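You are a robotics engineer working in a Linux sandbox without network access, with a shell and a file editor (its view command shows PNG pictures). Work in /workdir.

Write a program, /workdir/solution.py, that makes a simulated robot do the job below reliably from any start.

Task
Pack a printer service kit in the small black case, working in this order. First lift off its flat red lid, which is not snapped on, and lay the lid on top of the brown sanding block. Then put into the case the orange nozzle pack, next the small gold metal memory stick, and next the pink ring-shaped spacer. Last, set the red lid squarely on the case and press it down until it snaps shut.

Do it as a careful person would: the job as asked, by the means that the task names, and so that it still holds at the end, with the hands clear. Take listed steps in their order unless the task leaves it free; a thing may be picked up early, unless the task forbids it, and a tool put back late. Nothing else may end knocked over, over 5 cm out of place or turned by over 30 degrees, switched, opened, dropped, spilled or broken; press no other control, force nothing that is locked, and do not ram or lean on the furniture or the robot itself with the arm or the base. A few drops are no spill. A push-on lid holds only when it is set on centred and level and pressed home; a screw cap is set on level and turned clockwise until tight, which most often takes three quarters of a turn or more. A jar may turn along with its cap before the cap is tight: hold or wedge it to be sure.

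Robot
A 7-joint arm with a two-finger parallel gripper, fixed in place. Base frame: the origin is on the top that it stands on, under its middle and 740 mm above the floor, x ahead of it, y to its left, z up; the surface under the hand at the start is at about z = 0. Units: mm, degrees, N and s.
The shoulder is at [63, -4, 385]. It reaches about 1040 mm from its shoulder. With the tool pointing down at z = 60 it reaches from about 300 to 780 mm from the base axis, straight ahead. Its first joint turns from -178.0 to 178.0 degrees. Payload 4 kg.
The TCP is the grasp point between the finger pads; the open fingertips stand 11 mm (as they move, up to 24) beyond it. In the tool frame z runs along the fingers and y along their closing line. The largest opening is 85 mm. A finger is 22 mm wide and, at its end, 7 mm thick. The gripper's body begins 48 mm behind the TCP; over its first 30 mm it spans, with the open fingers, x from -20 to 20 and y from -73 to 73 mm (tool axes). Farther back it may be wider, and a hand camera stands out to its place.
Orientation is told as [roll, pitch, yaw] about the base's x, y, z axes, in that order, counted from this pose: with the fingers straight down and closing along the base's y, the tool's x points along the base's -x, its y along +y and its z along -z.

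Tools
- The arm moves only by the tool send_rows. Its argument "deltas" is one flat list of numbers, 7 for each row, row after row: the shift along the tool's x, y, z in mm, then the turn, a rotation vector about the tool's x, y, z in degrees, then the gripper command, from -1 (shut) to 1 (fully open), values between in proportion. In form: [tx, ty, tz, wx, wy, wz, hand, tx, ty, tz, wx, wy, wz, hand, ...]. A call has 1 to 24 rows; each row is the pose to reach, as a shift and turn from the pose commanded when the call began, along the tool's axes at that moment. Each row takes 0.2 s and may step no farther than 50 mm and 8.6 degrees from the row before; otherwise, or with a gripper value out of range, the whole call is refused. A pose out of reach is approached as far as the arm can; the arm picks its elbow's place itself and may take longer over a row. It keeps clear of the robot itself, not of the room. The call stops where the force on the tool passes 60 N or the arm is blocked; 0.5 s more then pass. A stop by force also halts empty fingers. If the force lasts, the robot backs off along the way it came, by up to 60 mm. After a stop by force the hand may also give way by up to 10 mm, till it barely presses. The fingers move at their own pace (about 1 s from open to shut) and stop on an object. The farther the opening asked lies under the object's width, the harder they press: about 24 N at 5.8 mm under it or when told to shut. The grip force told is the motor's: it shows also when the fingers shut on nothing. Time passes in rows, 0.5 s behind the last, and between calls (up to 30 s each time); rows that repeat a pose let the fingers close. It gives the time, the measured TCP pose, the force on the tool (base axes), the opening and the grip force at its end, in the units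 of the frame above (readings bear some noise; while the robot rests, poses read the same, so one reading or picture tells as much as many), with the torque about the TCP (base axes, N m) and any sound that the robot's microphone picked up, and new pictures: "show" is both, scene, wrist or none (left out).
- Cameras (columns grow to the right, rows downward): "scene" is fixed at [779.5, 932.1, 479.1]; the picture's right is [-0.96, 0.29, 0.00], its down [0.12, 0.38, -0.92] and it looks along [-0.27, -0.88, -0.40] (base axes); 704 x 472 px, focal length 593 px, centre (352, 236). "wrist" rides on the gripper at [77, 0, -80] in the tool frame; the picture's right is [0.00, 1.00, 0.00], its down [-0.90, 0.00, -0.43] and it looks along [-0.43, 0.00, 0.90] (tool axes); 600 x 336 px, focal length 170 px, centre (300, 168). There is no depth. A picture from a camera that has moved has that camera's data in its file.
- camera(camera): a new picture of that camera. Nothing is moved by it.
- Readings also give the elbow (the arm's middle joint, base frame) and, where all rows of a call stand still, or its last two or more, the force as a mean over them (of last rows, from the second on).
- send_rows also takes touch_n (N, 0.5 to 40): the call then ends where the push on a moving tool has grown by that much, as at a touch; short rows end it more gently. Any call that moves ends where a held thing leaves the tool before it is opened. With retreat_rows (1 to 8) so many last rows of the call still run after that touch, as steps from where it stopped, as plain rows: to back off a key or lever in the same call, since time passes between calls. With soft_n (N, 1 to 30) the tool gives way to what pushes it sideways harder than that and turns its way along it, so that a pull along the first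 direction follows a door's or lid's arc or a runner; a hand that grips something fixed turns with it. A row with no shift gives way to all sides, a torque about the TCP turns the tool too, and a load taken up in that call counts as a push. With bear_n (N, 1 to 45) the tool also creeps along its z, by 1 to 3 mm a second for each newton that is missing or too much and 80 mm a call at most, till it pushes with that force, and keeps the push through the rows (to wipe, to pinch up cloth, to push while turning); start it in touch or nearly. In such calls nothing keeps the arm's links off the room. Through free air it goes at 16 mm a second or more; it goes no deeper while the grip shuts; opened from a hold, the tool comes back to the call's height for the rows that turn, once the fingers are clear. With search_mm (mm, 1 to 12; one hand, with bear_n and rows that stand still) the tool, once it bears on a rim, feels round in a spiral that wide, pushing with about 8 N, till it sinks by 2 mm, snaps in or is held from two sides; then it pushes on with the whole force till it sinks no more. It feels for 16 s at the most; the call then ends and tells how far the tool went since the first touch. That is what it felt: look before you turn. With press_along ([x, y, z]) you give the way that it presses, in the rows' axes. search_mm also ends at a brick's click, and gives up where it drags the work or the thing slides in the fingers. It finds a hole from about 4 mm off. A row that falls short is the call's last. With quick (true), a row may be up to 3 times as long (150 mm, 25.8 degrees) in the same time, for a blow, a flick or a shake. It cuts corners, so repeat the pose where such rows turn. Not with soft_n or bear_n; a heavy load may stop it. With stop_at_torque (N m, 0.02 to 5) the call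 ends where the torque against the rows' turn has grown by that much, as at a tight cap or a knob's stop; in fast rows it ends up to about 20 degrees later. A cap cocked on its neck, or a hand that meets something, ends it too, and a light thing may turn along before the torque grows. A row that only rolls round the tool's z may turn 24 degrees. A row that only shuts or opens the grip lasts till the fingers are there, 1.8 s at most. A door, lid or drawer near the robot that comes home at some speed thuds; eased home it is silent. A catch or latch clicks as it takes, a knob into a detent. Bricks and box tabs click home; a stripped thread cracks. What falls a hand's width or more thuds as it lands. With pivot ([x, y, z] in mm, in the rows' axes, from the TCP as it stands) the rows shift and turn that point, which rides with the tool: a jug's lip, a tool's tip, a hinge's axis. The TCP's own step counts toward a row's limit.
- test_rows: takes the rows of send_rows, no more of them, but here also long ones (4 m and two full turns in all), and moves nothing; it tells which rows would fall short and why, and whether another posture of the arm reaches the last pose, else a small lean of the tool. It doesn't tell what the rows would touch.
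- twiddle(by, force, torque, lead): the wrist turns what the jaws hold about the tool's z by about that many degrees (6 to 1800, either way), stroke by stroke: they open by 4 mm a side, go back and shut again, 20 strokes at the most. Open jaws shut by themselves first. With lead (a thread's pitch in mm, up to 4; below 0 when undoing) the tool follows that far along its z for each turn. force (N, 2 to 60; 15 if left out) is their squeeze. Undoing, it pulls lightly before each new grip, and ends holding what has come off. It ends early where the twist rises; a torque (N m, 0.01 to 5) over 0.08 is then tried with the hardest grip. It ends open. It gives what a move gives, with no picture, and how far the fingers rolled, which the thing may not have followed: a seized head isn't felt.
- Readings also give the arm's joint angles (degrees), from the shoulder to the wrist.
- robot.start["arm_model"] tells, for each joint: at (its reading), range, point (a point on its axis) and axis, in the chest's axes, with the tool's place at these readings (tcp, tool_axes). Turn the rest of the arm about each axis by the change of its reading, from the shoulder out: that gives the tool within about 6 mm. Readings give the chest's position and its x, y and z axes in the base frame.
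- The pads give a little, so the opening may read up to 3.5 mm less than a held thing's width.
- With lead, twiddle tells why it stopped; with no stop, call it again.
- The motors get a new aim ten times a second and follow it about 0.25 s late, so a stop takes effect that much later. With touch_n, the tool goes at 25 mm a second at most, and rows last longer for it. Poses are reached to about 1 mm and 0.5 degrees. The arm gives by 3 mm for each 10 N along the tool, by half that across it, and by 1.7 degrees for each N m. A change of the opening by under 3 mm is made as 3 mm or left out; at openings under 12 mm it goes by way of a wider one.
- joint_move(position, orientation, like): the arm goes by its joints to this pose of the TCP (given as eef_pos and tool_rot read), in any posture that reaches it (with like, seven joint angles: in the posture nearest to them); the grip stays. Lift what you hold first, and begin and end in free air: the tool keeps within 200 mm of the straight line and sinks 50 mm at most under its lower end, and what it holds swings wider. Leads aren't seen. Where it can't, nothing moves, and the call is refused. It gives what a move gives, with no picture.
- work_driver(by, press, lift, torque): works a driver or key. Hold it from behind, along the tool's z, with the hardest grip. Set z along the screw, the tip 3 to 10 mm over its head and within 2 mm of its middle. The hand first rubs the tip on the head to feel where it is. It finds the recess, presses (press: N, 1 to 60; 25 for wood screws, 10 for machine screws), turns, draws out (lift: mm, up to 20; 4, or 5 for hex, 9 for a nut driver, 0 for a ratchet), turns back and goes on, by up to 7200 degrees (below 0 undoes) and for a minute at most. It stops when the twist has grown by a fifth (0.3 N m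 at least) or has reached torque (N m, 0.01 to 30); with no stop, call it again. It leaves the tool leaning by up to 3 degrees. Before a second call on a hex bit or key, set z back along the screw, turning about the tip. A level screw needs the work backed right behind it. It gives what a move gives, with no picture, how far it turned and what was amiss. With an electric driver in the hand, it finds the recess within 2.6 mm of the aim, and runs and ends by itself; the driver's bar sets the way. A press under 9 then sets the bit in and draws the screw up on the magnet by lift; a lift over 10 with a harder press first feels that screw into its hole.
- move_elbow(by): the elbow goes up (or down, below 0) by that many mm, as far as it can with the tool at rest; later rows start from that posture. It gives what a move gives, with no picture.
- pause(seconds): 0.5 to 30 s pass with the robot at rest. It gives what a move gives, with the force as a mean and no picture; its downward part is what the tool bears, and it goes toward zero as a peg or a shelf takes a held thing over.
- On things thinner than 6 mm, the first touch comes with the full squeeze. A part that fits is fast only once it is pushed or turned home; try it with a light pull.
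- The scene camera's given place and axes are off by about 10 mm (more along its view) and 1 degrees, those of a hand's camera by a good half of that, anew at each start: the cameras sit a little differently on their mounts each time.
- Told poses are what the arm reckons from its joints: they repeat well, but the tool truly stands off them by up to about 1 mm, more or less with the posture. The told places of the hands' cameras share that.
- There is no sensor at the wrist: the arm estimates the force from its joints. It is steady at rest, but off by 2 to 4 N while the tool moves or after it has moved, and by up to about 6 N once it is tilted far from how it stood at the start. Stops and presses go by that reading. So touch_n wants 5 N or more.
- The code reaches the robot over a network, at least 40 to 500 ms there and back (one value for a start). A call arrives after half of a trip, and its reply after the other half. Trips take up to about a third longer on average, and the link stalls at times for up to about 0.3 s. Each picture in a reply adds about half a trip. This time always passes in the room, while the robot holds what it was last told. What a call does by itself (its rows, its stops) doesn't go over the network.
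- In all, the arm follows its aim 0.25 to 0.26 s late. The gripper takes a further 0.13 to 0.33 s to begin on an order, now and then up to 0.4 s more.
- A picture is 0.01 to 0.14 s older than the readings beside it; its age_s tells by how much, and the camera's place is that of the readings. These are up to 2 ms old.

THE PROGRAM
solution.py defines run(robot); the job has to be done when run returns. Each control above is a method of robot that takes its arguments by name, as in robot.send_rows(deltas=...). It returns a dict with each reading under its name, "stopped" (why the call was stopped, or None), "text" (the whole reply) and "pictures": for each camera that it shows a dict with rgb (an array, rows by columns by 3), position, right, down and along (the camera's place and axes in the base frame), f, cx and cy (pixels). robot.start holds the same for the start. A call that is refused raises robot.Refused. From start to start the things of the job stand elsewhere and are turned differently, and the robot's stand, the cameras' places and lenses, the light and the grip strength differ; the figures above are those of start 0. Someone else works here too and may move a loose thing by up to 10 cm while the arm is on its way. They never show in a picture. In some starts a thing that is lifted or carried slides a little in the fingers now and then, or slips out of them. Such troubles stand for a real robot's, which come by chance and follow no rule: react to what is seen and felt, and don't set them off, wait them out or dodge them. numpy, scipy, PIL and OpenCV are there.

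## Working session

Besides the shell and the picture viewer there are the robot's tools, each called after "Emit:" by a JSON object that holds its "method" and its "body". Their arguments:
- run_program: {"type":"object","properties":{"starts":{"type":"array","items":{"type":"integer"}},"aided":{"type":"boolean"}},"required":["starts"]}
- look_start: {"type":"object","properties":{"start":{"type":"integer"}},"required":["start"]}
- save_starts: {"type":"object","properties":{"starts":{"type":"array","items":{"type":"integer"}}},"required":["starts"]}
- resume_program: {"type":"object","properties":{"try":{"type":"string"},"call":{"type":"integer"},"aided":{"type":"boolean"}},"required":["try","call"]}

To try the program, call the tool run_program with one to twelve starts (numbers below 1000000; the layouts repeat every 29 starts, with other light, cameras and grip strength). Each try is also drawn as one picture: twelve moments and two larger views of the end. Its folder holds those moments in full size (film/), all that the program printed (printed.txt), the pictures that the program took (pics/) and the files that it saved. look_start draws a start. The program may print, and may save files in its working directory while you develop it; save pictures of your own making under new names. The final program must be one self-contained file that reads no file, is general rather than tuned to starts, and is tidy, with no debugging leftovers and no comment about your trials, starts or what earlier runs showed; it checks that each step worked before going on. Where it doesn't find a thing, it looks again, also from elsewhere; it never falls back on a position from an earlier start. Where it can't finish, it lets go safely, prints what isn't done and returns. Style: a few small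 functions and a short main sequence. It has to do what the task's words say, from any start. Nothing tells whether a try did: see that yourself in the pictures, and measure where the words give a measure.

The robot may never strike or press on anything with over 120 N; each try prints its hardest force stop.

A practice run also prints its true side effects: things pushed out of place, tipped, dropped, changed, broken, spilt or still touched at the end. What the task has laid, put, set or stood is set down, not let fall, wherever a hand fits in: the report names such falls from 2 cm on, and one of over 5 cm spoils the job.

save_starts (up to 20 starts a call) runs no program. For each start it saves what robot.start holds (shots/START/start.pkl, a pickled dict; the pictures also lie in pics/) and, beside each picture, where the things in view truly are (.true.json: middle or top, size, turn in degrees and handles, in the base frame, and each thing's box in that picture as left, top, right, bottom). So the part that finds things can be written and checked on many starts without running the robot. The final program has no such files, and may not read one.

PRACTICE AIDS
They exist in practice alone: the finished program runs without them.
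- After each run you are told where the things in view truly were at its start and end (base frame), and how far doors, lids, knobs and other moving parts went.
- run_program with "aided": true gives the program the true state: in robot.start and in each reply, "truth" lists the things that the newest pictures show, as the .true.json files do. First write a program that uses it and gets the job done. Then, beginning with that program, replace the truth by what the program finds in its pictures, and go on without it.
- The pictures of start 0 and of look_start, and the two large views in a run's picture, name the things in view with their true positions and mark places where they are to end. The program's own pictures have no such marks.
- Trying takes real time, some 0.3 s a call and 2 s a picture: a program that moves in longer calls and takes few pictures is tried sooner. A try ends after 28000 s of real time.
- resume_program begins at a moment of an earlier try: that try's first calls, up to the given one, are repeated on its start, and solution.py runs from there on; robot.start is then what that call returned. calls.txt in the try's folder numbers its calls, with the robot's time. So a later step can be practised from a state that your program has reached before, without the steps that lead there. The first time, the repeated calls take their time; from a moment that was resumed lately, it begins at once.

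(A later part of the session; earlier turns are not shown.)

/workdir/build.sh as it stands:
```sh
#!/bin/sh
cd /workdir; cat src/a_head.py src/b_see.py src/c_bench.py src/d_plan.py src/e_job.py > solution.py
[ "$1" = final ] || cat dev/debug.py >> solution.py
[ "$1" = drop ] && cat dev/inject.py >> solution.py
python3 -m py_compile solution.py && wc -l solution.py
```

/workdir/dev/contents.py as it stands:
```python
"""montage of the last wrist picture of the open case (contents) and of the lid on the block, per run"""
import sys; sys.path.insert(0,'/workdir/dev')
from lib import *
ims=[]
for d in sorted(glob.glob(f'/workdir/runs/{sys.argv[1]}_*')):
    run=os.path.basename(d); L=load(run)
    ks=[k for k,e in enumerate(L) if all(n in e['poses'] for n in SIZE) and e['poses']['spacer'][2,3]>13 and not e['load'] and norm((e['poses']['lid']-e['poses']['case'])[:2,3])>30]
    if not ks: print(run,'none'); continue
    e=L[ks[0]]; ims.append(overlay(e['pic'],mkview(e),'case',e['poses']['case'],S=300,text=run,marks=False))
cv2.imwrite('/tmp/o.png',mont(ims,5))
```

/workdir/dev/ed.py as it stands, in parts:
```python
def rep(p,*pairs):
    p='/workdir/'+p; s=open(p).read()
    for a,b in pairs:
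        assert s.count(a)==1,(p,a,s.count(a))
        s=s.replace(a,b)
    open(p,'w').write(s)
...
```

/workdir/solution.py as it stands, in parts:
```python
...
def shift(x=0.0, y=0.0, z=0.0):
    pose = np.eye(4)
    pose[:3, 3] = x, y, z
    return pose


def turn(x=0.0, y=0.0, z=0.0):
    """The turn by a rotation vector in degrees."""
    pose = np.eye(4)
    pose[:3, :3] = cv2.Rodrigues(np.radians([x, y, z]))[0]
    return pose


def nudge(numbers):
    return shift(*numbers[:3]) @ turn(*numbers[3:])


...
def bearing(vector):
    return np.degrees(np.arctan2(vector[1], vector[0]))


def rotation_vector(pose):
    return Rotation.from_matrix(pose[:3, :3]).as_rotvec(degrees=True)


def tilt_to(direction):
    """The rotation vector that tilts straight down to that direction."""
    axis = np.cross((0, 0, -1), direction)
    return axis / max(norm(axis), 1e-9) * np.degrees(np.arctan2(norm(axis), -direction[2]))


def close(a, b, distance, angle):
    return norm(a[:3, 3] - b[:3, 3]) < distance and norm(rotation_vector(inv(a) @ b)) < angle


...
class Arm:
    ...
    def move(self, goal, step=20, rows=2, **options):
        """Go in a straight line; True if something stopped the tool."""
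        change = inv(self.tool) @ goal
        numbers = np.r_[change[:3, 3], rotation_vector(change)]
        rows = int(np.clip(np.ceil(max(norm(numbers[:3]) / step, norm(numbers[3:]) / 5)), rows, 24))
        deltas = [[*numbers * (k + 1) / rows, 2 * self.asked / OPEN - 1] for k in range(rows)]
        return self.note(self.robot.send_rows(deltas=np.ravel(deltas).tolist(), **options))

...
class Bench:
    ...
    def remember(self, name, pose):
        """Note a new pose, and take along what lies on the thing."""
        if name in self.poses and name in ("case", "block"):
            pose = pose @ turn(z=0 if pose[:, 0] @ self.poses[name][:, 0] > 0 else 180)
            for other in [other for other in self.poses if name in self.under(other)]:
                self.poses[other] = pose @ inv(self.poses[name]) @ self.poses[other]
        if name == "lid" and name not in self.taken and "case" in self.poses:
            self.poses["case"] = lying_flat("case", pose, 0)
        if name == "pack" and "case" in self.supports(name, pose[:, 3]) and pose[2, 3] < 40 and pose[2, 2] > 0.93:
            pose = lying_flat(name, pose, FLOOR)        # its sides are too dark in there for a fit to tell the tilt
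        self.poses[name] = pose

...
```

```bash
cd /workdir && cat src/e_job.py; cat dev/contents2.py
```

```text
# ---------------------------------------------------------------- taking and setting down

def take(arm, bench, name, grips, places):
    """Take the thing with a grip that lets it be set down on one of the places; False if there is no such grip."""
    if arm.snapped:
        raise GiveUp("the lid has snapped shut too early")
    for looks in range(3):
        grip = best_grip(bench, name, grips(name, bench.poses[name]), places)
        if grip is None:
            return False
        arm.grip(grip.opening)
        hover = arm.above(shift(z=50) @ grip.tool)
        if looks and close(arm.tool, hover, 15, 12):
            break
        arm.travel(hover)
        if looks < 2:
            bench.look()
            if not bench.locate(name):
                raise Retry(f"the {name} has moved")
    bench.tried.append(grip)
    bench.taken.add(name)
    arm.move(hover)
    if arm.feel(grip.tool) and arm.tool[2, 3] > grip.tool[2, 3] + 7:
        bench.bumps += 1
        raise Retry(f"the fingers met something beside the {name}")
    held = inv(arm.tool) @ grip.thing
    arm.grip(0)
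    if not -5 < arm.opening - grip.width < 1.6:
        raise Retry(f"the fingers missed the {name}")
    arm.load, arm.taken_at = (name, shift(y=-held[1, 3]) @ held), arm.tool
    del bench.poses[name]
    bench.bumps = 0
    arm.rise(30 if name == "pack" else 10)      # the pack overhangs the fingers and may swing down
    return True


def lower(arm, goal):
    """Bring the load straight down; True if it comes to rest there."""
    arm.move(arm.above(goal))
    if arm.load[0] == "pack":       # no deeper, or the fingertips could get wedged in the case
        arm.feel(goal)
    elif not any(arm.feel(shift(z=-deeper) @ goal) for deeper in (7, 18)):      # a tilted load turns before it is felt
        return False
    return arm.tool[2, 3] < goal[2, 3] + 8


def let_go(arm):
    arm.load = None
    arm.grip(arm.opening + 6)


def put_back(arm):
    arm.travel(arm.taken_at)
    lower(arm, arm.taken_at)
    let_go(arm)
    arm.rise(30)


def set_down(arm, bench, support):
    """Look at the load and its support from the side and from above, then set it down."""
    name = arm.load[0]
    for aside in (100, 0, 0, 0):
        _, goal, pose = best_place(bench, name, places_for(bench, name, support), arm.load[1], arm.opening,
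                                   turning=0 if aside else 25)
        if goal is None:
            put_back(arm)
            raise Retry(f"the {name} can't be set down as it is held")
        if not aside and close(arm.tool, arm.above(goal), 10, 8):
            if not lower(arm, goal):
                raise Retry(f"the {name} didn't come to rest where it should")
            let_go(arm)
            bench.poses[name] = pose
            arm.move(arm.above(shift(z=55) @ arm.tool), step=10)
            return
        views = [goal @ shift(y=side * aside) for side in (-1, 1)]
        arm.travel(min(views, key=lambda tool: strain(arm.above(tool)) + norm(tool[:2, 3] - bench.middle()) / 200))
        bench.look()
        bench.check_load()
        if aside:
            bench.locate(support)
        else:
            bench.spot(support)         # from here the load may hide it, unless it was moved
    raise Retry(f"the {support} doesn't stay put")


def lay_out(arm, bench, name, flip=0):
    """Move a thing that can't be used as it lies to a free spot, to settle flat there; False if no grip allows it."""
    places = [(resting(name, spot @ turn(z=yaw) @ turn(*tilt) @ turn(x=flip), 0), cost + norm(tilt) / 10)
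              for (spot, cost), yaw, tilt in product(bench.free_spots(), range(0, 360, 30), SETTLING)]
    if not take(arm, bench, name, any_grips, places):
        return False
    _, goal, _ = best_place(bench, name, places, arm.load[1], arm.opening)
    if goal is None:
        put_back(arm)
        raise Retry(f"the {name} can't be laid out as it is held")
    arm.travel(goal)
    if not lower(arm, goal) and arm.tool[2, 3] > goal[2, 3]:
        raise Retry(f"something is in the way of the {name}")
    let_go(arm)
    arm.move(arm.tool @ shift(z=-20), step=5)
    arm.rise()
    return True


def touch_top(arm, bench, name):
    """Bring the shut fingertips down on the thing."""
    tool = best_press(bench, name)
    if strain(tool) == np.inf:
        raise GiveUp(f"the {name} is out of reach")
    arm.grip(0)
    arm.travel(shift(z=20) @ tool)
    if not arm.feel(shift(z=-5) @ tool) or arm.tool[2, 3] > tool[2, 3] + 7:
        del bench.poses[name]
        raise Retry(f"the {name} wasn't felt where it was seen")


def drag(arm, bench, name):
    """Draw a thing that no grip fits on away from what hems it in."""
    touch_top(arm, bench, name)
    pose = bench.poses.pop(name)
    others = bench.beside(name, pose)
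    steps = [shift(*45 * turn(z=heading)[:2, 0]) for heading in range(0, 360, 20)]
    step = max(steps, key=lambda step: min(gap(solid(name, step @ pose), others), 25) - strain(step @ arm.tool)
               - norm((step @ pose)[:2, 3] - bench.middle()) / 20)
    bench.taken.add(name)
    arm.move(step @ arm.tool, step=4, bear_n=TOUCH)
    arm.rise(60)


# ---------------------------------------------------------------- the steps of the job

def survey(arm, bench):
    if not bench.poses:
        bench.swing_out()
    arm.travel(shift(*bench.middle(), 260) @ pointing_down(bearing(bench.middle()), 10))
    bench.look()
    if "case" not in bench.poses:
        bench.calibrate()
    for name in SIZE:
        if name not in bench.poses:
            bench.locate(name)


def in_place(bench, name, support):
    pose = bench.poses[name]
    if name != "lid":
        return support in bench.under(name) and highest(pose, SIZE[name]) < RIM
    leeway = (3, 3) if support == "case" else (10, 15)
    return any(close(pose, place, *leeway) for place, _ in places_for(bench, name, support))


def carry(arm, bench, name, support):
    if not arm.load:
        if name not in bench.poses:
            bench.locate(name)
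            for other in ("case", "block"):     # it may have pushed them as it fell or was dragged
                if norm((bench.poses[other] - bench.poses[name])[:2, 3]) < 130:
                    bench.spot(other)
        if name != "lid" and in_place(bench, name, support):
            return
        if not take(arm, bench, name, packing_grips, places_for(bench, name, support)):
            if not lay_out(arm, bench, name):
                drag(arm, bench, name)
            raise Retry(f"the {name} had to be moved first")
    set_down(arm, bench, support)
    bench.look()
    if name != "lid":
        bench.spot(support)
    bench.locate(name)
    if not (in_place(bench, name, support) or arm.snapped):
        raise Retry(f"the {name} isn't in its place")


def close_case(arm, bench):
    """Set the lid on and press its middle with the shut fingers, harder and harder until it is heard to snap."""
    if arm.snapped:
        bench.locate("lid")
    else:
        carry(arm, bench, "lid", "case")
    touch_top(arm, bench, "lid")
    for force in (20, 30, 40):
        arm.move(arm.tool, rows=6, bear_n=force)
        if arm.snapped:
            break
    arm.rise(80)
    arm.grip(OPEN)
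    bench.look()
    bench.locate("lid")
    if not arm.snapped:
        if "lid" in arm.dropped:        # it may have landed upside down, and its two faces look alike
            lay_out(arm, bench, "lid", flip=180)
        raise Retry("the lid didn't snap shut")


def persist(arm, bench, step, *arguments):
    """Do a step, beginning it anew when it goes wrong."""
    for attempt in range(1, 21):
        try:
            arm.rise()
            if attempt % 5 == 0 and not arm.load:
                bench.review(roll=80 if attempt % 2 else -80)
            return step(arm, bench, *arguments)
        except (Retry, arm.robot.Refused) as trouble:
            print(f"Trying again: {trouble}.")
            if not arm.load:
                arm.grip(arm.opening + 8)
    raise GiveUp("it kept going wrong")


def stand_clear(arm):
    """Put back what is held and lift the hand away, as far as that can be done."""
    try:
        if arm.load:
            put_back(arm)
        arm.rise(80)
    except (Retry, GiveUp, arm.robot.Refused) as trouble:
        print(f"The hand couldn't be cleared: {trouble}.")


STEPS = [("find the things", survey),
         ("lay the lid on the sanding block", carry, "lid", "block"),
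         ("put the nozzle pack into the case", carry, "pack", "case"),
         ("put the memory stick into the case", carry, "stick", "case"),
         ("put the spacer into the case", carry, "spacer", "case"),
         ("snap the lid shut on the case", close_case)]


def run(robot):
    arm = Arm(robot)
    bench = Bench(arm)
    for number, (_, *step) in enumerate(STEPS):
        try:
            persist(arm, bench, *step)
        except GiveUp as reason:
            stand_clear(arm)
            print(f"Stopped: {reason}. Not done: {'; '.join(later[0] for later in STEPS[number:])}.")
            return
"""contents of the case from the pictures of a clean build"""
import sys; sys.path.insert(0,'/workdir/dev')
from lib import *
ims=[]
for d in sorted(sum((glob.glob(f'/workdir/runs/{p}_*') for p in sys.argv[1:]),[])):
    fs=sorted(glob.glob(d+'/pics/*wrist.png'))
    j=json.load(open(fs[-1][:-3]+'json'))
    r,dn,al=(np.array(j[k]) for k in('right','down','along'))
    tx=-0.9*dn-0.43*al; tz=-0.43*dn+0.9*al
    tcp=np.array(j['position'])-77*tx+80*tz
    c=np.array([tcp[0],tcp[1],30.])
    best=None
    for f in fs[-18:]:
        im=cv2.imread(f); j=json.load(open(f[:-3]+'json')); j['rgb']=im[...,::-1]
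        v=View(j,np.eye(4),[]); p=v.project(c[None])[0]
        if not(40<p[0]<560 and 40<p[1]<300): continue
        m=np.zeros(im.shape[:2],np.uint8); cv2.circle(m,(int(p[0]),int(p[1])),45,1,-1)
        s=(m*v.masks['spacer']).sum()
        if s>60 and (m*v.masks['lid']).sum()<1800 and np.linalg.norm(np.array(j['position'])[:2]-c[:2])<110: best=(im,p) if s>120 or best is None else best
    im,p=best or (im,(300,168)); x,y=int(p[0]),int(p[1])
    o=cv2.resize(cv2.copyMakeBorder(im,110,110,110,110,0)[y+40:y+180,x+10:x+210],(300,210),interpolation=cv2.INTER_CUBIC)
    cv2.putText(o,os.path.basename(d),(3,14),0,.42,(0,255,255),1); ims.append(o)
cv2.imwrite('/tmp/o.png',mont(ims,4 if len(ims)<=12 else 5))
```

```bash
cd /workdir && OMP_NUM_THREADS=1 python3 dev/contents.py 061; ls runs/061_start300059; cat dev/ed.py; cat dev/square.py | head -60
```

```text
calls.txt
events.txt
film
film.png
log.pkl
pics
printed.txt
solution.py
def rep(p,*pairs):
    p='/workdir/'+p; s=open(p).read()
    for a,b in pairs:
        assert s.count(a)==1,(p,a,s.count(a))
        s=s.replace(a,b)
    open(p,'w').write(s)
def between(p,a,b,new):
    p='/workdir/'+p; s=open(p).read(); i=s.index(a); j=s.index(b,i) if b else len(s); open(p,'w').write(s[:i]+new+s[j:])
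A,B,C,D,J,DBG='src/a_head.py','src/b_see.py','src/c_bench.py','src/d_plan.py','src/e_job.py','dev/debug.py'
"""case pose for the last lid placement: side view against the view past the held lid"""
import sys; sys.path.insert(0,'/workdir/dev')
from lib import *
def work(run):
    L=load(run)
    ks=[i for i,e in enumerate(L) if e['load'] and e['load'][0]=='lid' and 'spacer' in e['poses'] and e['poses']['spacer'][2,3]>20]
    if len(ks)<2 or ks[-1]-ks[-2]!=1 or ks[-1]+1>=len(L): return None
    a,b=L[ks[-2]],L[ks[-1]]; before,side=a['poses']['case'],b['poses']['case']
    B=mkbench(b); scr=B.screens('case'); v=B.view
    n=len(v.match('case',side,2,scr)[0])
    top=refine(v,'case',side,side,np.array((3,3,0,0,0,1)),scr).pose
    B2=mkbench(L[ks[-1]+1]); lid=settle(B2.view,'lid',resting('lid',side,RIM),[]).pose; B2.poses['lid']=lid
    after=refine(B2.view,'case',side,side,np.array((3,3,0,0,0,1)),B2.screens('case')).pose
    t=b['seen'].get('case'); ref=shift(*t['centre']) @ turn(z=bearing(side[:,0])) if t else side
    d=lambda p:(inv(ref)@p)[:2,3]
    return run,bool(t),n,np.array([d(before),d(side),d(top),d(after),d(lid)])
if __name__=='__main__':
    runs=[d.split('/')[3] for p in sys.argv[1:] for d in sorted(glob.glob(f'/workdir/runs/{p}*/log.pkl'))]
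    with multiprocessing.Pool(2) as P: R=[r for r in P.map(work,runs,1) if r]
    np.set_printoptions(precision=1,suppress=True,linewidth=160)
    for aided in (True,False):
        X=np.array([r[3] for r in R if r[1]==aided])
        if not len(X): continue
        print('aided',aided,len(X),'(before, side, top, after, lid) x (along, across)'); print(' mean',X.mean(0).ravel()); print(' rms ',np.sqrt((X**2).mean(0)).ravel()); print(' max ',abs(X).max(0).ravel())
    print('points',np.percentile([r[2] for r in R],[0,10,50,100]))
    for r in R:
        if abs(r[3]).max()>2.2: print(r[0],r[1],r[2],r[3].ravel())
```

View /tmp/o.png

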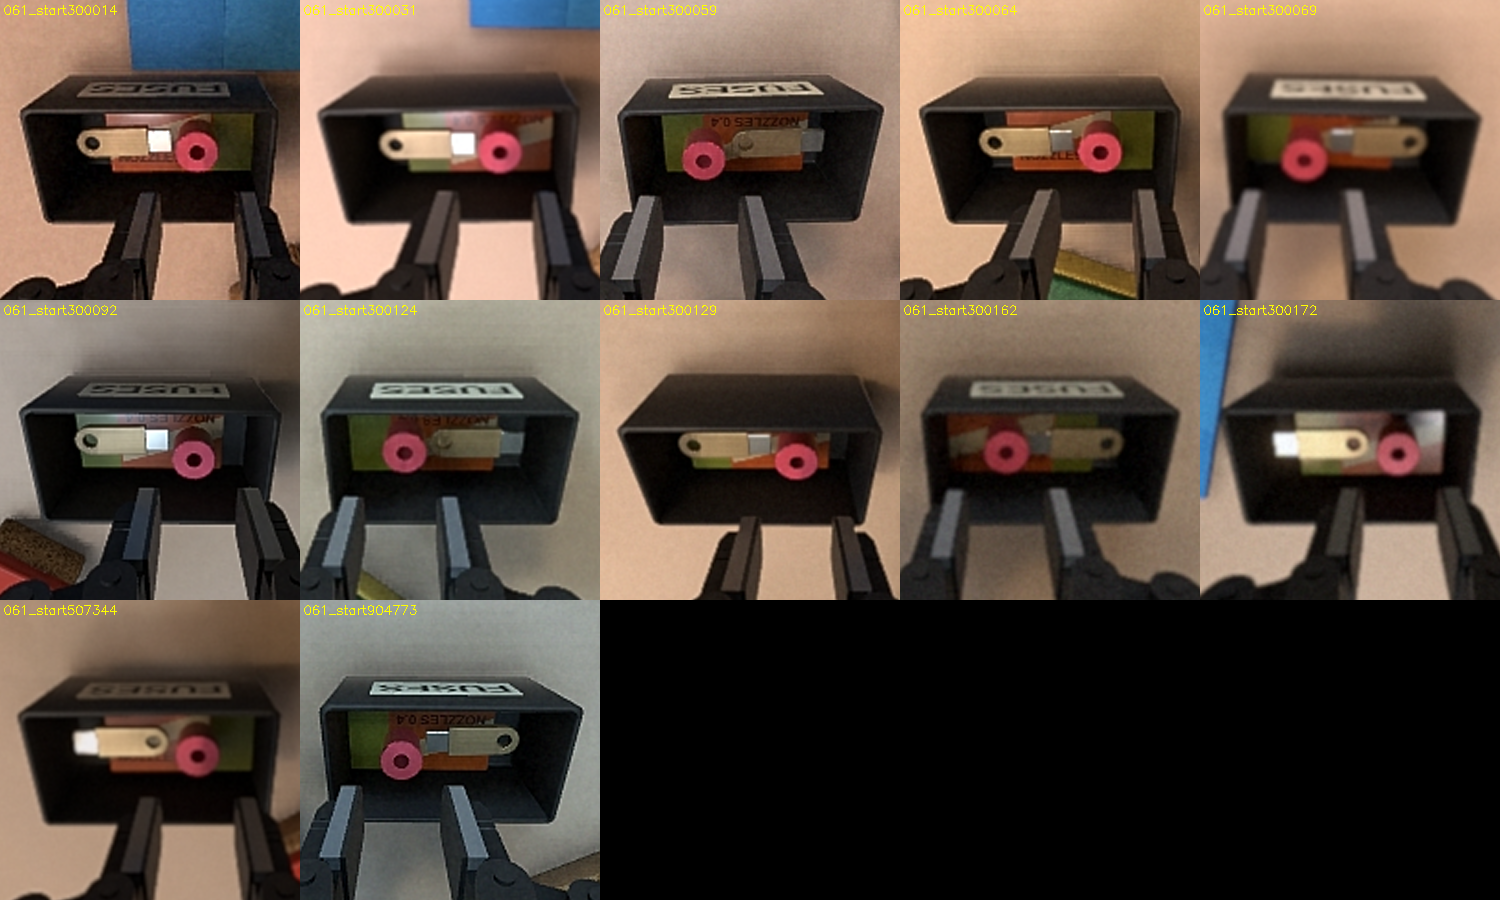

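```bash
cd /workdir && cp -r src old/src_061 && python3 - <<'E'
import sys; sys.path.insert(0,'dev')
from ed import *
rep(C,('''        if name == "lid" and name not in self.taken and "case" in self.poses:
''','''        if name == "lid" and name not in self.taken and "case" in self.poses:
'''))
rep(C,('''            pose = pose @ turn(z=0 if pose[:, 0] @ self.poses[name][:, 0] > 0 else 180)
            for other''','''            pose = pose @ turn(z=0 if pose[:, 0] @ self.poses[name][:, 0] > 0 else 180)
            if close(pose, self.poses[name], 5, 4):     # it has hardly moved, so both measurements count
                pose = pose @ nudge(difference(pose, self.poses[name]) / 2)
            for other'''))
rep(A,('''def tilt_to(direction):''','''def difference(a, b):
    """The shift and rotation vector that lead from one pose to another, in the axes of the first."""
    change = inv(a) @ b
    return np.r_[change[:3, 3], rotation_vector(change)]


def tilt_to(direction):'''),
('''        change = inv(self.tool) @ goal
        numbers = np.r_[change[:3, 3], rotation_vector(change)]
''','''        numbers = difference(self.tool, goal)
'''))
E
awk 'length>120' src/*.py; ./build.sh final; python3 -c "
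import solution as s, numpy as np
a=s.shift(500,100,30)@s.turn(z=30); b=s.shift(503,102,30)@s.turn(z=32)
m=a@s.nudge(s.difference(a,b)/2); print(m[:3,3], s.bearing(m[:,0]))
"; python3 -m pyflakes solution.py 2>/dev/null; grep -n "print(" solution.py
```

```text
1185 solution.py
[501.5 101.   30. ] 31.0
1152:            print(f"Trying again: {trouble}.")
1165:        print(f"The hand couldn't be cleared: {trouble}.")
1184:            print(f"Stopped: {reason}. Not done: {'; '.join(later[0] for later in STEPS[number:])}.")
```

Emit:
{"method": "run_program", "body": {"starts": [280,281,282,283,284,285,286,287,288,289,290,291]}}

```text
start 280: the program ran to its end; ended at 330 s after 148 calls; force stops 0; side effects: none; picture: runs/062_start280/film.png
truly, at the start (base frame, mm): fuse case lid middle [376.0, 202.0, 67.0], turned 90.0 degrees; sanding block middle [516.0, 289.0, 15.0], turned -50.0 degrees; nozzle pack middle [875.0, 335.0, 9.0], turned -173.0 degrees; fuse case middle [376.0, 201.0, 30.0], turned 90.0 degrees; metal memory stick middle [378.0, 453.0, 3.0], turned 28.0 degrees; pink printed spacer middle [437.0, 389.0, 10.0], turned -158.0 degrees; sponge middle [250.0, 200.0, 16.0]
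truly, at the end (base frame, mm): fuse case lid middle [374.0, 200.0, 67.0], turned 90.0 degrees; sanding block middle [517.0, 289.0, 15.0], turned -50.0 degrees; fuse case middle [375.0, 200.0, 30.0], turned 90.0 degrees; sponge middle [250.0, 200.0, 16.0]; tweezer leaf middle [437.0, 14.0, 4.0], turned to -0.0 degrees (shut 0.0, open 4.0); steel tweezers middle [434.0, 20.0, 4.0], turned 166.0 degrees; grey printed bracket middle [490.0, -52.0, 18.0], turned -32.0 degrees; wire brush middle [300.0, -68.0, 20.0], turned -179.0 degrees; pink printed cube middle [588.0, 12.0, 13.0], turned 116.0 degrees; blue printed gear middle [585.0, -50.0, 10.0], turned 79.0 degrees; cross screwdriver middle [480.0, -120.0, 15.0], turned -178.0 degrees; blue printed hook middle [651.0, -23.0, 8.0], turned -106.0 degrees; microfibre cloth middle [23.0, 105.0, 3.0], its own corners [[174.0, 272.0, 3.0], [-142.0, 255.0, 4.0], [-128.0, -61.0, 3.0], [190.0, -46.0, 5.0]], 100% lying open; pliers middle [259.0, -162.0, 8.0], turned 180.0 degrees; green printed cube middle [710.0, 35.0, 13.0], turned -143.0 degrees; stuck first layer middle [750.0, 190.0, 9.0], turned 180.0 degrees
truly, parts that move: tweezer leaf turns from 0 (shut) to 4 (open) degrees: -0 at the start, -0 to -0 on the way, -0 at the end

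start 281: the program ran to its end; ended at 248 s after 146 calls; force stops 0; side effects: none; picture: runs/062_start281/film.png
truly, at the start (base frame, mm): fuse case lid middle [465.0, 214.0, 67.0], turned 9.0 degrees; sanding block middle [472.0, 125.0, 15.0], turned 0.0 degrees; nozzle pack middle [443.0, 355.0, 9.0], turned -144.0 degrees; fuse case middle [465.0, 214.0, 30.0], turned 9.0 degrees; metal memory stick middle [253.0, 450.0, 3.0], turned 138.0 degrees; pink printed spacer middle [332.0, 305.0, 10.0], turned -180.0 degrees; sponge middle [200.0, 150.0, 16.0]
truly, at the end (base frame, mm): fuse case lid middle [465.0, 213.0, 67.0], turned 9.0 degrees; sanding block middle [473.0, 125.0, 15.0], turned 0.0 degrees; fuse case middle [465.0, 213.0, 30.0], turned 8.0 degrees; spare build plate middle [700.0, 140.0, 3.0], turned 180.0 degrees; steel tweezers middle [384.0, -30.0, 4.0], turned 166.0 degrees; pink printed cube middle [538.0, -38.0, 13.0], turned 116.0 degrees; tweezer leaf middle [387.0, -36.0, 4.0], turned to -0.0 degrees (shut 0.0, open 4.0); sponge middle [200.0, 150.0, 16.0]; green printed cube middle [660.0, -15.0, 13.0], turned -143.0 degrees; ruler middle [700.0, 35.0, 2.0], turned 180.0 degrees; grey printed bracket middle [440.0, -102.0, 18.0], turned -32.0 degrees; blue printed hook middle [601.0, -73.0, 8.0], turned -106.0 degrees; blue printed gear middle [535.0, -100.0, 10.0], turned 79.0 degrees; white printed spacer middle [648.0, -116.0, 10.0], turned 42.0 degrees; cross screwdriver middle [430.0, -170.0, 15.0], turned -178.0 degrees; hex key middle [620.0, -165.0, 3.0], turned -175.0 degrees
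truly, parts that move: tweezer leaf turns from 0 (shut) to 4 (open) degrees: -0 at the start, -0 to -0 on the way, -0 at the end

start 282: the program ran to its end; ended at 2145 s after 863 calls; force stops 0; side effects: none; picture: runs/062_start282/film.png
truly, at the start (base frame, mm): fuse case lid middle [449.0, 361.0, 67.0], turned 180.0 degrees; sanding block middle [466.0, 179.0, 15.0], turned 112.0 degrees; nozzle pack middle [746.0, 490.0, 9.0], turned -111.0 degrees; fuse case middle [450.0, 361.0, 30.0], turned 180.0 degrees; metal memory stick middle [333.0, 313.0, 3.0], turned -159.0 degrees; pink printed spacer middle [310.0, 382.0, 10.0], turned 93.0 degrees; sponge middle [250.0, 200.0, 16.0]
truly, at the end (base frame, mm): fuse case lid middle [467.0, 177.0, 36.0], turned -69.0 degrees; sanding block middle [466.0, 179.0, 15.0], turned 112.0 degrees; nozzle pack middle [453.0, 363.0, 13.0], turned -180.0 degrees; fuse case middle [449.0, 363.0, 30.0], turned -179.0 degrees; metal memory stick middle [479.0, 323.0, 3.0], turned 173.0 degrees; pink printed spacer middle [310.0, 382.0, 10.0], turned 93.0 degrees; sponge middle [250.0, 200.0, 16.0]; steel tweezers middle [434.0, 20.0, 4.0], turned 166.0 degrees; tweezer leaf middle [437.0, 14.0, 4.0], turned to -0.0 degrees (shut 0.0, open 4.0); pink printed cube middle [588.0, 12.0, 13.0], turned 116.0 degrees; stuck first layer middle [750.0, 190.0, 9.0], turned 180.0 degrees; spare build plate middle [750.0, 190.0, 3.0], turned 180.0 degrees; grey printed bracket middle [490.0, -52.0, 18.0], turned -32.0 degrees; green printed cube middle [710.0, 35.0, 13.0], turned -143.0 degrees; ruler middle [750.0, 85.0, 2.0], turned 180.0 degrees; blue printed gear middle [585.0, -50.0, 10.0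], turned 79.0 degrees
truly, parts that move: tweezer leaf turns from 0 (shut) to 4 (open) degrees: -0 at the start, -0 to -0 on the way, -0 at the end
Trying again: the stick slipped out.
Trying again: the stick had to be moved first.
Trying again: the stick had to be moved first.
Trying again: the stick had to be moved first.
Trying again: the stick had to be moved first.
Trying again: the stick had to be moved first.
Trying again: the stick had to be moved first.
Trying again: the stick had to be moved first.
Trying again: the stick had to be moved first.
Trying again: the stick had to be moved first.
Trying again: the stick had to be moved first.
Trying again: the stick had to be moved first.
Trying again: the stick had to be moved first.
Trying again: the stick had to be moved first.
Trying again: the stick had to be moved first.
Trying again: the stick had to be moved first.
Trying again: the stick had to be moved first.
Trying again: the stick had to be moved first.
Trying again: the stick had to be moved first.
Trying again: the stick had to be moved first.
Stopped: it kept going wrong. Not done: put the memory stick into the case; put the spacer into the case; snap the lid shut on the case.

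start 283: the program ran to its end; ended at 289 s after 161 calls; force stops 0; side effects: none; picture: runs/062_start283/film.png
truly, at the start (base frame, mm): fuse case lid middle [430.0, -313.0, 67.0], turned 155.0 degrees; sanding block middle [166.0, -221.0, 15.0], turned 116.0 degrees; nozzle pack middle [654.0, -118.0, 9.0], turned 50.0 degrees; fuse case middle [430.0, -313.0, 30.0], turned 155.0 degrees; metal memory stick middle [226.0, 208.0, 3.0], turned -7.0 degrees; pink printed spacer middle [514.0, -265.0, 10.0], turned -5.0 degrees; pink printed cube middle [354.0, -478.0, 13.0], turned 71.0 degrees; stuck first layer middle [594.0, -467.0, 9.0], turned 135.0 degrees; spare build plate middle [594.0, -467.0, 3.0], turned 135.0 degrees; steel tweezers middle [250.0, -363.0, 4.0], turned 121.0 degrees; tweezer leaf middle [249.0, -370.0, 4.0], turned to -0.0 degrees (shut 0.0, open 4.0); sponge middle [247.0, -106.0, 16.0]; green printed cube middle [456.0, -548.0, 13.0], turned 172.0 degrees; ruler middle [520.0, -541.0, 2.0], turned 135.0 degrees; grey printed bracket middle [239.0, -454.0, 18.0], turned -77.0 degrees; blue printed hook middle [373.0, -547.0, 8.0], turned -151.0 degrees
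truly, at the end (base frame, mm): fuse case lid middle [430.0, -313.0, 67.0], turned 156.0 degrees; sanding block middle [166.0, -221.0, 15.0], turned 117.0 degrees; fuse case middle [430.0, -313.0, 30.0], turned 155.0 degrees; pink printed cube middle [354.0, -478.0, 13.0], turned 71.0 degrees; steel tweezers middle [250.0, -363.0, 4.0], turned 121.0 degrees; tweezer leaf middle [249.0, -370.0, 4.0], turned to -0.0 degrees (shut 0.0, open 4.0); stuck first layer middle [594.0, -467.0, 9.0], turned 135.0 degrees; spare build plate middle [594.0, -467.0, 3.0], turned 135.0 degrees; grey printed bracket middle [239.0, -454.0, 18.0], turned -77.0 degrees; green printed cube middle [456.0, -548.0, 13.0], turned 172.0 degrees; blue printed gear middle [308.0, -520.0, 10.0], turned 34.0 degrees; blue printed hook middle [373.0, -547.0, 8.0], turned -151.0 degrees; ruler middle [520.0, -541.0, 2.0], turned 135.0 degrees; sponge middle [247.0, -106.0, 16.0]; cross screwdriver middle [184.0, -495.0, 15.0], turned 137.0 degrees; white printed spacer middle [376.0, -611.0, 10.0], turned -3.0 degrees
truly, parts that move: tweezer leaf turns from 0 (shut) to 4 (open) degrees: -0 at the start, -0 to -0 on the way, -0 at the end; sliding caliper jaw slides from 0 (shut) to 150 (open) mm: 21 at the start, 21 to 21 on the way, 21 at the end

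start 284: the program ran to its end; ended at 306 s after 174 calls; force stops 0; side effects: none; picture: runs/062_start284/film.png
truly, at the start (base frame, mm): fuse case lid middle [449.0, 294.0, 67.0], turned 180.0 degrees; sanding block middle [382.0, 120.0, 15.0], turned 90.0 degrees; nozzle pack middle [823.0, 342.0, 9.0], turned -135.0 degrees; fuse case middle [450.0, 294.0, 30.0], turned 180.0 degrees; metal memory stick middle [405.0, 368.0, 3.0], turned -23.0 degrees; pink printed spacer middle [240.0, 365.0, 10.0], turned 43.0 degrees; sponge middle [250.0, 150.0, 16.0]
truly, at the end (base frame, mm): fuse case lid middle [449.0, 295.0, 67.0], turned -180.0 degrees; sanding block middle [382.0, 120.0, 15.0], turned 90.0 degrees; fuse case middle [448.0, 295.0, 30.0], turned 180.0 degrees; sponge middle [250.0, 150.0, 16.0]; steel tweezers middle [434.0, -30.0, 4.0], turned 166.0 degrees; tweezer leaf middle [437.0, -36.0, 4.0], turned to -0.0 degrees (shut 0.0, open 4.0); stuck first layer middle [750.0, 140.0, 9.0], turned 180.0 degrees; spare build plate middle [750.0, 140.0, 3.0], turned 180.0 degrees; pink printed cube middle [588.0, -38.0, 13.0], turned 116.0 degrees; grey printed bracket middle [490.0, -102.0, 18.0], turned -32.0 degrees; ruler middle [750.0, 35.0, 2.0], turned 180.0 degrees; green printed cube middle [710.0, -15.0, 13.0], turned -143.0 degrees
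truly, parts that move: tweezer leaf turns from 0 (shut) to 4 (open) degrees: -0 at the start, -0 to -0 on the way, -0 at the end
Trying again: the fingers met something beside the pack.
Trying again: the pack has moved.

start 285: the program ran to its end; ended at 344 s after 162 calls; force stops 0; side effects: none; picture: runs/062_start285/film.png
truly, at the start (base frame, mm): fuse case lid middle [399.0, 344.0, 67.0], turned 180.0 degrees; sanding block middle [385.0, 268.0, 15.0], turned -2.0 degrees; nozzle pack middle [562.0, 307.0, 9.0], turned 155.0 degrees; fuse case middle [400.0, 344.0, 30.0], turned 180.0 degrees; metal memory stick middle [148.0, 347.0, 3.0], turned -62.0 degrees; pink printed spacer middle [598.0, 466.0, 10.0], turned -146.0 degrees; pink printed cube middle [538.0, 12.0, 13.0], turned 116.0 degrees; green printed cube middle [660.0, 35.0, 13.0], turned -143.0 degrees; stuck first layer middle [700.0, 190.0, 9.0], turned 180.0 degrees; spare build plate middle [700.0, 190.0, 3.0], turned 180.0 degrees; steel tweezers middle [384.0, 20.0, 4.0], turned 166.0 degrees; blue printed hook middle [601.0, -23.0, 8.0], turned -106.0 degrees; tweezer leaf middle [387.0, 14.0, 4.0], turned to -0.0 degrees (shut 0.0, open 4.0); ruler middle [700.0, 85.0, 2.0], turned 180.0 degrees; blue printed gear middle [535.0, -50.0, 10.0], turned 79.0 degrees; grey printed bracket middle [440.0, -52.0, 18.0], turned -32.0 degrees
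truly, at the end (base frame, mm): fuse case lid middle [399.0, 346.0, 67.0], turned -179.0 degrees; sanding block middle [385.0, 268.0, 15.0], turned -2.0 degrees; fuse case middle [399.0, 346.0, 30.0], turned -180.0 degrees; sponge middle [200.0, 200.0, 16.0]; steel tweezers middle [384.0, 20.0, 4.0], turned 166.0 degrees; tweezer leaf middle [387.0, 14.0, 4.0], turned to -0.0 degrees (shut 0.0, open 4.0); spare build plate middle [700.0, 190.0, 3.0], turned 180.0 degrees; pink printed cube middle [538.0, 12.0, 13.0], turned 116.0 degrees; grey printed bracket middle [440.0, -52.0, 18.0], turned -32.0 degrees; ruler middle [700.0, 85.0, 2.0], turned 180.0 degrees
truly, parts that move: tweezer leaf turns from 0 (shut) to 4 (open) degrees: -0 at the start, -0 to -0 on the way, -0 at the end
Trying again: the fingers missed the spacer.
Trying again: the spacer has moved.

start 286: the program ran to its end; ended at 308 s after 166 calls; force stops 0; side effects: none; picture: runs/062_start286/film.png
truly, at the start (base frame, mm): fuse case lid middle [125.0, -451.0, 67.0], turned 66.0 degrees; sanding block middle [4.0, -253.0, 15.0], turned -158.0 degrees; nozzle pack middle [271.0, -537.0, 9.0], turned 40.0 degrees; fuse case middle [124.0, -451.0, 30.0], turned 66.0 degrees; metal memory stick middle [307.0, -342.0, 3.0], turned -41.0 degrees; pink printed spacer middle [455.0, -542.0, 10.0], turned -103.0 degrees
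truly, at the end (base frame, mm): fuse case lid middle [125.0, -452.0, 67.0], turned 66.0 degrees; sanding block middle [4.0, -253.0, 15.0], turned -158.0 degrees; fuse case middle [125.0, -452.0, 30.0], turned 66.0 degrees; steel tweezers middle [-30.0, -384.0, 4.0], turned 76.0 degrees; tweezer leaf middle [-36.0, -387.0, 4.0], turned to -0.0 degrees (shut 0.0, open 4.0); pink printed cube middle [-38.0, -538.0, 13.0], turned 26.0 degrees; grey printed bracket middle [-102.0, -440.0, 18.0], turned -122.0 degrees; blue printed gear middle [-100.0, -535.0, 10.0], turned -11.0 degrees; sponge middle [150.0, -200.0, 16.0]; green printed cube middle [-15.0, -660.0, 13.0], turned 127.0 degrees; stuck first layer middle [140.0, -700.0, 9.0], turned 90.0 degrees; blue printed hook middle [-73.0, -601.0, 8.0], turned 164.0 degrees; spare build plate middle [140.0, -700.0, 3.0], turned 90.0 degrees; ruler middle [35.0, -700.0, 2.0], turned 90.0 degrees; cross screwdriver middle [-170.0, -430.0, 15.0], turned 92.0 degrees; white printed spacer middle [-116.0, -648.0, 10.0], turned -48.0 degrees
truly, parts that move: tweezer leaf turns from 0 (shut) to 4 (open) degrees: -0 at the start, -0 to -0 on the way, -0 at the end

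start 287: the program ran to its end; ended at 288 s after 163 calls; force stops 0; side effects: none; picture: runs/062_start287/film.png
truly, at the start (base frame, mm): fuse case lid middle [552.0, 217.0, 67.0], turned -88.0 degrees; sanding block middle [437.0, 77.0, 15.0], turned -127.0 degrees; nozzle pack middle [722.0, 429.0, 9.0], turned 46.0 degrees; fuse case middle [552.0, 217.0, 30.0], turned -88.0 degrees; metal memory stick middle [194.0, 469.0, 3.0], turned 119.0 degrees; pink printed spacer middle [364.0, 220.0, 10.0], turned -166.0 degrees; pink printed cube middle [588.0, -38.0, 13.0], turned 116.0 degrees; steel tweezers middle [434.0, -30.0, 4.0], turned 166.0 degrees; tweezer leaf middle [437.0, -36.0, 4.0], turned to -0.0 degrees (shut 0.0, open 4.0); grey printed bracket middle [490.0, -102.0, 18.0], turned -32.0 degrees; blue printed gear middle [585.0, -100.0, 10.0], turned 79.0 degrees; green printed cube middle [710.0, -15.0, 13.0], turned -143.0 degrees; blue printed hook middle [651.0, -73.0, 8.0], turned -106.0 degrees; ruler middle [750.0, 35.0, 2.0], turned 180.0 degrees; stuck first layer middle [750.0, 140.0, 9.0], turned 180.0 degrees; spare build plate middle [750.0, 140.0, 3.0], turned 180.0 degrees
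truly, at the end (base frame, mm): fuse case lid middle [554.0, 217.0, 67.0], turned -89.0 degrees; sanding block middle [437.0, 77.0, 15.0], turned -127.0 degrees; fuse case middle [553.0, 217.0, 30.0], turned -88.0 degrees; stuck first layer middle [750.0, 140.0, 9.0], turned 180.0 degrees; spare build plate middle [750.0, 140.0, 3.0], turned 180.0 degrees; pink printed cube middle [588.0, -38.0, 13.0], turned 116.0 degrees; steel tweezers middle [434.0, -30.0, 4.0], turned 166.0 degrees; ruler middle [750.0, 35.0, 2.0], turned 180.0 degrees; green printed cube middle [710.0, -15.0, 13.0], turned -143.0 degrees; tweezer leaf middle [437.0, -36.0, 4.0], turned to -0.0 degrees (shut 0.0, open 4.0); sponge middle [250.0, 150.0, 16.0]; blue printed hook middle [651.0, -73.0, 8.0], turned -106.0 degrees; blue printed gear middle [585.0, -100.0, 10.0], turned 79.0 degrees; grey printed bracket middle [490.0, -102.0, 18.0], turned -32.0 degrees; orange printed gear middle [765.0, -50.0, 10.0], turned 180.0 degrees; orange printed star middle [818.0, -19.0, 6.0], turned 153.0 degrees
truly, parts that move: tweezer leaf turns from 0 (shut) to 4 (open) degrees: -0 at the start, -0 to -0 on the way, -0 at the end
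Trying again: the pack slipped out.

start 288: the program ran to its end; ended at 323 s after 158 calls; force stops 0; side effects: none; picture: runs/062_start288/film.png
truly, at the start (base frame, mm): fuse case lid middle [489.0, 208.0, 67.0], turned 163.0 degrees; sanding block middle [346.0, 141.0, 15.0], turned 84.0 degrees; nozzle pack middle [543.0, 384.0, 9.0], turned 101.0 degrees; fuse case middle [490.0, 208.0, 30.0], turned 163.0 degrees; metal memory stick middle [430.0, 473.0, 3.0], turned -37.0 degrees; pink printed spacer middle [301.0, 453.0, 10.0], turned 1.0 degrees; steel tweezers middle [434.0, 20.0, 4.0], turned 166.0 degrees; pink printed cube middle [588.0, 12.0, 13.0], turned 116.0 degrees; tweezer leaf middle [437.0, 14.0, 4.0], turned to -0.0 degrees (shut 0.0, open 4.0); sponge middle [250.0, 200.0, 16.0]; stuck first layer middle [750.0, 190.0, 9.0], turned 180.0 degrees; grey printed bracket middle [490.0, -52.0, 18.0], turned -32.0 degrees; spare build plate middle [750.0, 190.0, 3.0], turned 180.0 degrees; green printed cube middle [710.0, 35.0, 13.0], turned -143.0 degrees; blue printed gear middle [585.0, -50.0, 10.0], turned 79.0 degrees; blue printed hook middle [651.0, -23.0, 8.0], turned -106.0 degrees
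truly, at the end (base frame, mm): fuse case lid middle [489.0, 209.0, 66.0], turned 163.0 degrees; sanding block middle [346.0, 141.0, 15.0], turned 84.0 degrees; fuse case middle [489.0, 209.0, 30.0], turned 163.0 degrees; steel tweezers middle [434.0, 20.0, 4.0], turned 166.0 degrees; tweezer leaf middle [437.0, 14.0, 4.0], turned to -0.0 degrees (shut 0.0, open 4.0); pink printed cube middle [588.0, 12.0, 13.0], turned 116.0 degrees; sponge middle [250.0, 200.0, 16.0]; grey printed bracket middle [490.0, -52.0, 18.0], turned -32.0 degrees; stuck first layer middle [750.0, 190.0, 9.0], turned 180.0 degrees; spare build plate middle [750.0, 190.0, 3.0], turned 180.0 degrees; blue printed gear middle [585.0, -50.0, 10.0], turned 79.0 degrees; green printed cube middle [710.0, 35.0, 13.0], turned -143.0 degrees; blue printed hook middle [651.0, -23.0, 8.0], turned -106.0 degrees; ruler middle [750.0, 85.0, 2.0], turned 180.0 degrees; cross screwdriver middle [480.0, -120.0, 15.0], turned -178.0 degrees; white printed spacer middle [698.0, -66.0, 10.0], turned 42.0 degrees
truly, parts that move: tweezer leaf turns from 0 (shut) to 4 (open) degrees: -0 at the start, -0 to -0 on the way, -0 at the end
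Trying again: the stick slipped out.

start 289: the program ran to its end; ended at 304 s after 166 calls; force stops 0; side effects: none; picture: runs/062_start289/film.png
truly, at the start (base frame, mm): fuse case lid middle [405.0, 219.0, 67.0], turned 138.0 degrees; sanding block middle [526.0, 69.0, 15.0], turned 24.0 degrees; nozzle pack middle [772.0, 401.0, 9.0], turned -8.0 degrees; fuse case middle [406.0, 219.0, 30.0], turned 138.0 degrees; metal memory stick middle [210.0, 430.0, 3.0], turned 26.0 degrees; pink printed spacer middle [276.0, 380.0, 10.0], turned -160.0 degrees; sponge middle [250.0, 150.0, 16.0]; steel tweezers middle [434.0, -30.0, 4.0], turned 166.0 degrees; tweezer leaf middle [437.0, -36.0, 4.0], turned to -0.0 degrees (shut 0.0, open 4.0); pink printed cube middle [588.0, -38.0, 13.0], turned 116.0 degrees; grey printed bracket middle [490.0, -102.0, 18.0], turned -32.0 degrees; stuck first layer middle [750.0, 140.0, 9.0], turned 180.0 degrees; blue printed gear middle [585.0, -100.0, 10.0], turned 79.0 degrees; wire brush middle [300.0, -118.0, 20.0], turned -179.0 degrees; spare build plate middle [750.0, 140.0, 3.0], turned 180.0 degrees
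truly, at the end (base frame, mm): fuse case lid middle [405.0, 220.0, 67.0], turned 139.0 degrees; sanding block middle [527.0, 69.0, 15.0], turned 24.0 degrees; fuse case middle [405.0, 220.0, 30.0], turned 138.0 degrees; sponge middle [250.0, 150.0, 16.0]; steel tweezers middle [434.0, -30.0, 4.0], turned 166.0 degrees; tweezer leaf middle [437.0, -36.0, 4.0], turned to -0.0 degrees (shut 0.0, open 4.0); pink printed cube middle [588.0, -38.0, 13.0], turned 116.0 degrees; grey printed bracket middle [490.0, -102.0, 18.0], turned -32.0 degrees; stuck first layer middle [750.0, 140.0, 9.0], turned 180.0 degrees; spare build plate middle [750.0, 140.0, 3.0], turned 180.0 degrees; wire brush middle [300.0, -118.0, 20.0], turned -179.0 degrees; blue printed gear middle [585.0, -100.0, 10.0], turned 79.0 degrees; green printed cube middle [710.0, -15.0, 13.0], turned -143.0 degrees; blue printed hook middle [651.0, -73.0, 8.0], turned -106.0 degrees; ruler middle [750.0, 35.0, 2.0], turned 180.0 degrees; cross screwdriver middle [480.0, -170.0, 15.0], turned -178.0 degrees
truly, parts that move: tweezer leaf turns from 0 (shut) to 4 (open) degrees: -0 at the start, -0 to -0 on the way, -0 at the end
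Trying again: the fingers missed the spacer.
Trying again: the spacer has moved.

start 290: the program ran to its end; ended at 251 s after 144 calls; force stops 0; side effects: none; picture: runs/062_start290/film.png
truly, at the start (base frame, mm): fuse case lid middle [525.0, 41.0, 67.0], turned 84.0 degrees; sanding block middle [407.0, 170.0, 15.0], turned 138.0 degrees; nozzle pack middle [810.0, 228.0, 9.0], turned 35.0 degrees; fuse case middle [525.0, 41.0, 30.0], turned 84.0 degrees; metal memory stick middle [355.0, 53.0, 3.0], turned -91.0 degrees; pink printed spacer middle [647.0, 414.0, 10.0], turned -1.0 degrees; pink printed cube middle [588.0, -88.0, 13.0], turned 116.0 degrees; green printed cube middle [710.0, -65.0, 13.0], turned -143.0 degrees; stuck first layer middle [750.0, 90.0, 9.0], turned 180.0 degrees; blue printed hook middle [651.0, -123.0, 8.0], turned -106.0 degrees; spare build plate middle [750.0, 90.0, 3.0], turned 180.0 degrees; steel tweezers middle [434.0, -80.0, 4.0], turned 166.0 degrees; ruler middle [750.0, -15.0, 2.0], turned 180.0 degrees; blue printed gear middle [585.0, -150.0, 10.0], turned 79.0 degrees; tweezer leaf middle [437.0, -86.0, 4.0], turned to -0.0 degrees (shut 0.0, open 4.0); grey printed bracket middle [490.0, -152.0, 18.0], turned -32.0 degrees
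truly, at the end (base frame, mm): fuse case lid middle [527.0, 39.0, 67.0], turned 84.0 degrees; sanding block middle [407.0, 170.0, 15.0], turned 138.0 degrees; fuse case middle [527.0, 39.0, 30.0], turned 84.0 degrees; pink printed cube middle [588.0, -88.0, 13.0], turned 116.0 degrees; steel tweezers middle [434.0, -80.0, 4.0], turned 166.0 degrees; tweezer leaf middle [437.0, -86.0, 4.0], turned to -0.0 degrees (shut 0.0, open 4.0); grey printed bracket middle [490.0, -152.0, 18.0], turned -32.0 degrees; blue printed gear middle [585.0, -150.0, 10.0], turned 79.0 degrees; green printed cube middle [710.0, -65.0, 13.0], turned -143.0 degrees; blue printed hook middle [651.0, -123.0, 8.0], turned -106.0 degrees; stuck first layer middle [750.0, 90.0, 9.0], turned 180.0 degrees; spare build plate middle [750.0, 90.0, 3.0], turned 180.0 degrees; ruler middle [750.0, -15.0, 2.0], turned 180.0 degrees; cross screwdriver middle [480.0, -220.0, 15.0], turned -178.0 degrees; white printed spacer middle [698.0, -166.0, 10.0], turned 42.0 degrees; orange printed gear middle [765.0, -100.0, 10.0], turned 180.0 degrees
truly, parts that move: tweezer leaf turns from 0 (shut) to 4 (open) degrees: -0 at the start, -0 to -0 on the way, -0 at the end

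start 291: the program ran to its end; ended at 284 s after 147 calls; force stops 0; side effects: none; picture: runs/062_start291/film.png
truly, at the start (base frame, mm): fuse case lid middle [363.0, 228.0, 67.0], turned -57.0 degrees; sanding block middle [381.0, 68.0, 15.0], turned -62.0 degrees; nozzle pack middle [708.0, 428.0, 9.0], turned 170.0 degrees; fuse case middle [362.0, 228.0, 30.0], turned -57.0 degrees; metal memory stick middle [414.0, 406.0, 3.0], turned -171.0 degrees; pink printed spacer middle [470.0, 124.0, 10.0], turned 34.0 degrees; grey printed bracket middle [490.0, -102.0, 18.0], turned -32.0 degrees; cross screwdriver middle [480.0, -170.0, 15.0], turned -178.0 degrees; blue printed gear middle [585.0, -100.0, 10.0], turned 79.0 degrees; pink printed cube middle [588.0, -38.0, 13.0], turned 116.0 degrees; steel tweezers middle [434.0, -30.0, 4.0], turned 166.0 degrees; tweezer leaf middle [437.0, -36.0, 4.0], turned to -0.0 degrees (shut 0.0, open 4.0); blue printed hook middle [651.0, -73.0, 8.0], turned -106.0 degrees; hex key middle [670.0, -165.0, 3.0], turned -175.0 degrees; orange filament spool middle [610.0, -380.0, 453.0], turned -140.0 degrees; white printed spacer middle [698.0, -116.0, 10.0], turned 42.0 degrees
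truly, at the end (base frame, mm): fuse case lid middle [364.0, 228.0, 67.0], turned -57.0 degrees; sanding block middle [381.0, 68.0, 15.0], turned -62.0 degrees; fuse case middle [364.0, 228.0, 30.0], turned -57.0 degrees; sponge middle [250.0, 150.0, 16.0]; tweezer leaf middle [437.0, -36.0, 4.0], turned to -0.0 degrees (shut 0.0, open 4.0); steel tweezers middle [434.0, -30.0, 4.0], turned 166.0 degrees; pink printed cube middle [588.0, -38.0, 13.0], turned 116.0 degrees; grey printed bracket middle [490.0, -102.0, 18.0], turned -32.0 degrees; wire brush middle [300.0, -118.0, 20.0], turned -179.0 degrees; microfibre cloth middle [23.0, 55.0, 3.0], its own corners [[174.0, 222.0, 3.0], [-142.0, 205.0, 4.0], [-128.0, -111.0, 3.0], [190.0, -96.0, 5.0]], 100% lying open; blue printed gear middle [585.0, -100.0, 10.0], turned 79.0 degrees; stuck first layer middle [750.0, 140.0, 9.0], turned 180.0 degrees; spare build plate middle [750.0, 140.0, 3.0], turned 180.0 degrees; cross screwdriver middle [480.0, -170.0, 15.0], turned -178.0 degrees
truly, parts that move: tweezer leaf turns from 0 (shut) to 4 (open) degrees: -0 at the start, -0 to -0 on the way, -0 at the end
```

```bash
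cd /workdir && ls runs/062_start282 && ls runs/062_start282/pics | wc -l && sed -n 70,150p runs/062_start282/calls.txt | cut -c1-220; cat runs/062_start282/events.txt | head -40
```

```text
calls.txt
film
film.png
pics
printed.txt
solution.py
706
70 128.8 s joint_move
71 129.0 s camera
72 130.5 s send_rows
73 131.5 s send_rows
74 136.1 s send_rows
75 137.8 s send_rows
76 140.0 s send_rows
77 142.9 s joint_move
78 144.8 s joint_move
79 146.8 s joint_move
80 146.9 s camera
81 149.0 s joint_move
82 149.2 s camera
83 150.8 s send_rows
84 155.6 s send_rows
85 157.0 s send_rows
86 158.8 s send_rows
87 159.0 s camera
88 161.1 s send_rows
89 164.4 s joint_move
90 164.5 s camera
91 166.1 s send_rows
92 167.1 s send_rows
93 172.0 s send_rows
94 173.6 s send_rows
95 175.6 s send_rows
96 177.2 s joint_move
97 178.7 s send_rows
98 178.8 s camera
99 183.8 s joint_move
100 183.9 s camera
101 185.7 s joint_move
102 185.8 s camera
103 189.5 s joint_move
104 189.6 s camera
105 191.9 s send_rows
106 196.2 s joint_move
107 200.5 s joint_move
108 205.8 s send_rows
109 208.8 s send_rows
110 211.5 s send_rows
111 212.9 s send_rows
112 213.0 s camera
113 220.0 s joint_move
114 223.6 s joint_move
115 223.8 s camera
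116 225.5 s joint_move
117 225.7 s camera
118 228.4 s joint_move
119 228.5 s camera
120 231.0 s send_rows
121 235.3 s joint_move
122 239.6 s joint_move
123 244.9 s send_rows
124 248.0 s send_rows
125 250.6 s send_rows
126 252.0 s send_rows
127 252.2 s camera
128 259.8 s joint_move
129 263.4 s joint_move
130 263.5 s camera
131 265.3 s joint_move
132 265.4 s camera
133 269.2 s joint_move
134 269.4 s camera
135 271.6 s send_rows
136 275.9 s joint_move
137 280.2 s joint_move
138 285.5 s send_rows
139 288.5 s send_rows
140 291.1 s send_rows
141 292.4 s send_rows
142 295.0 s joint_move
143 297.5 s joint_move
144 297.6 s camera
145 299.5 s joint_move
146 299.7 s camera
147 302.2 s joint_move
148 302.4 s camera
149 303.6 s joint_move
150 303.7 s cameracat: runs/062_start282/events.txt: No such file or directory
```

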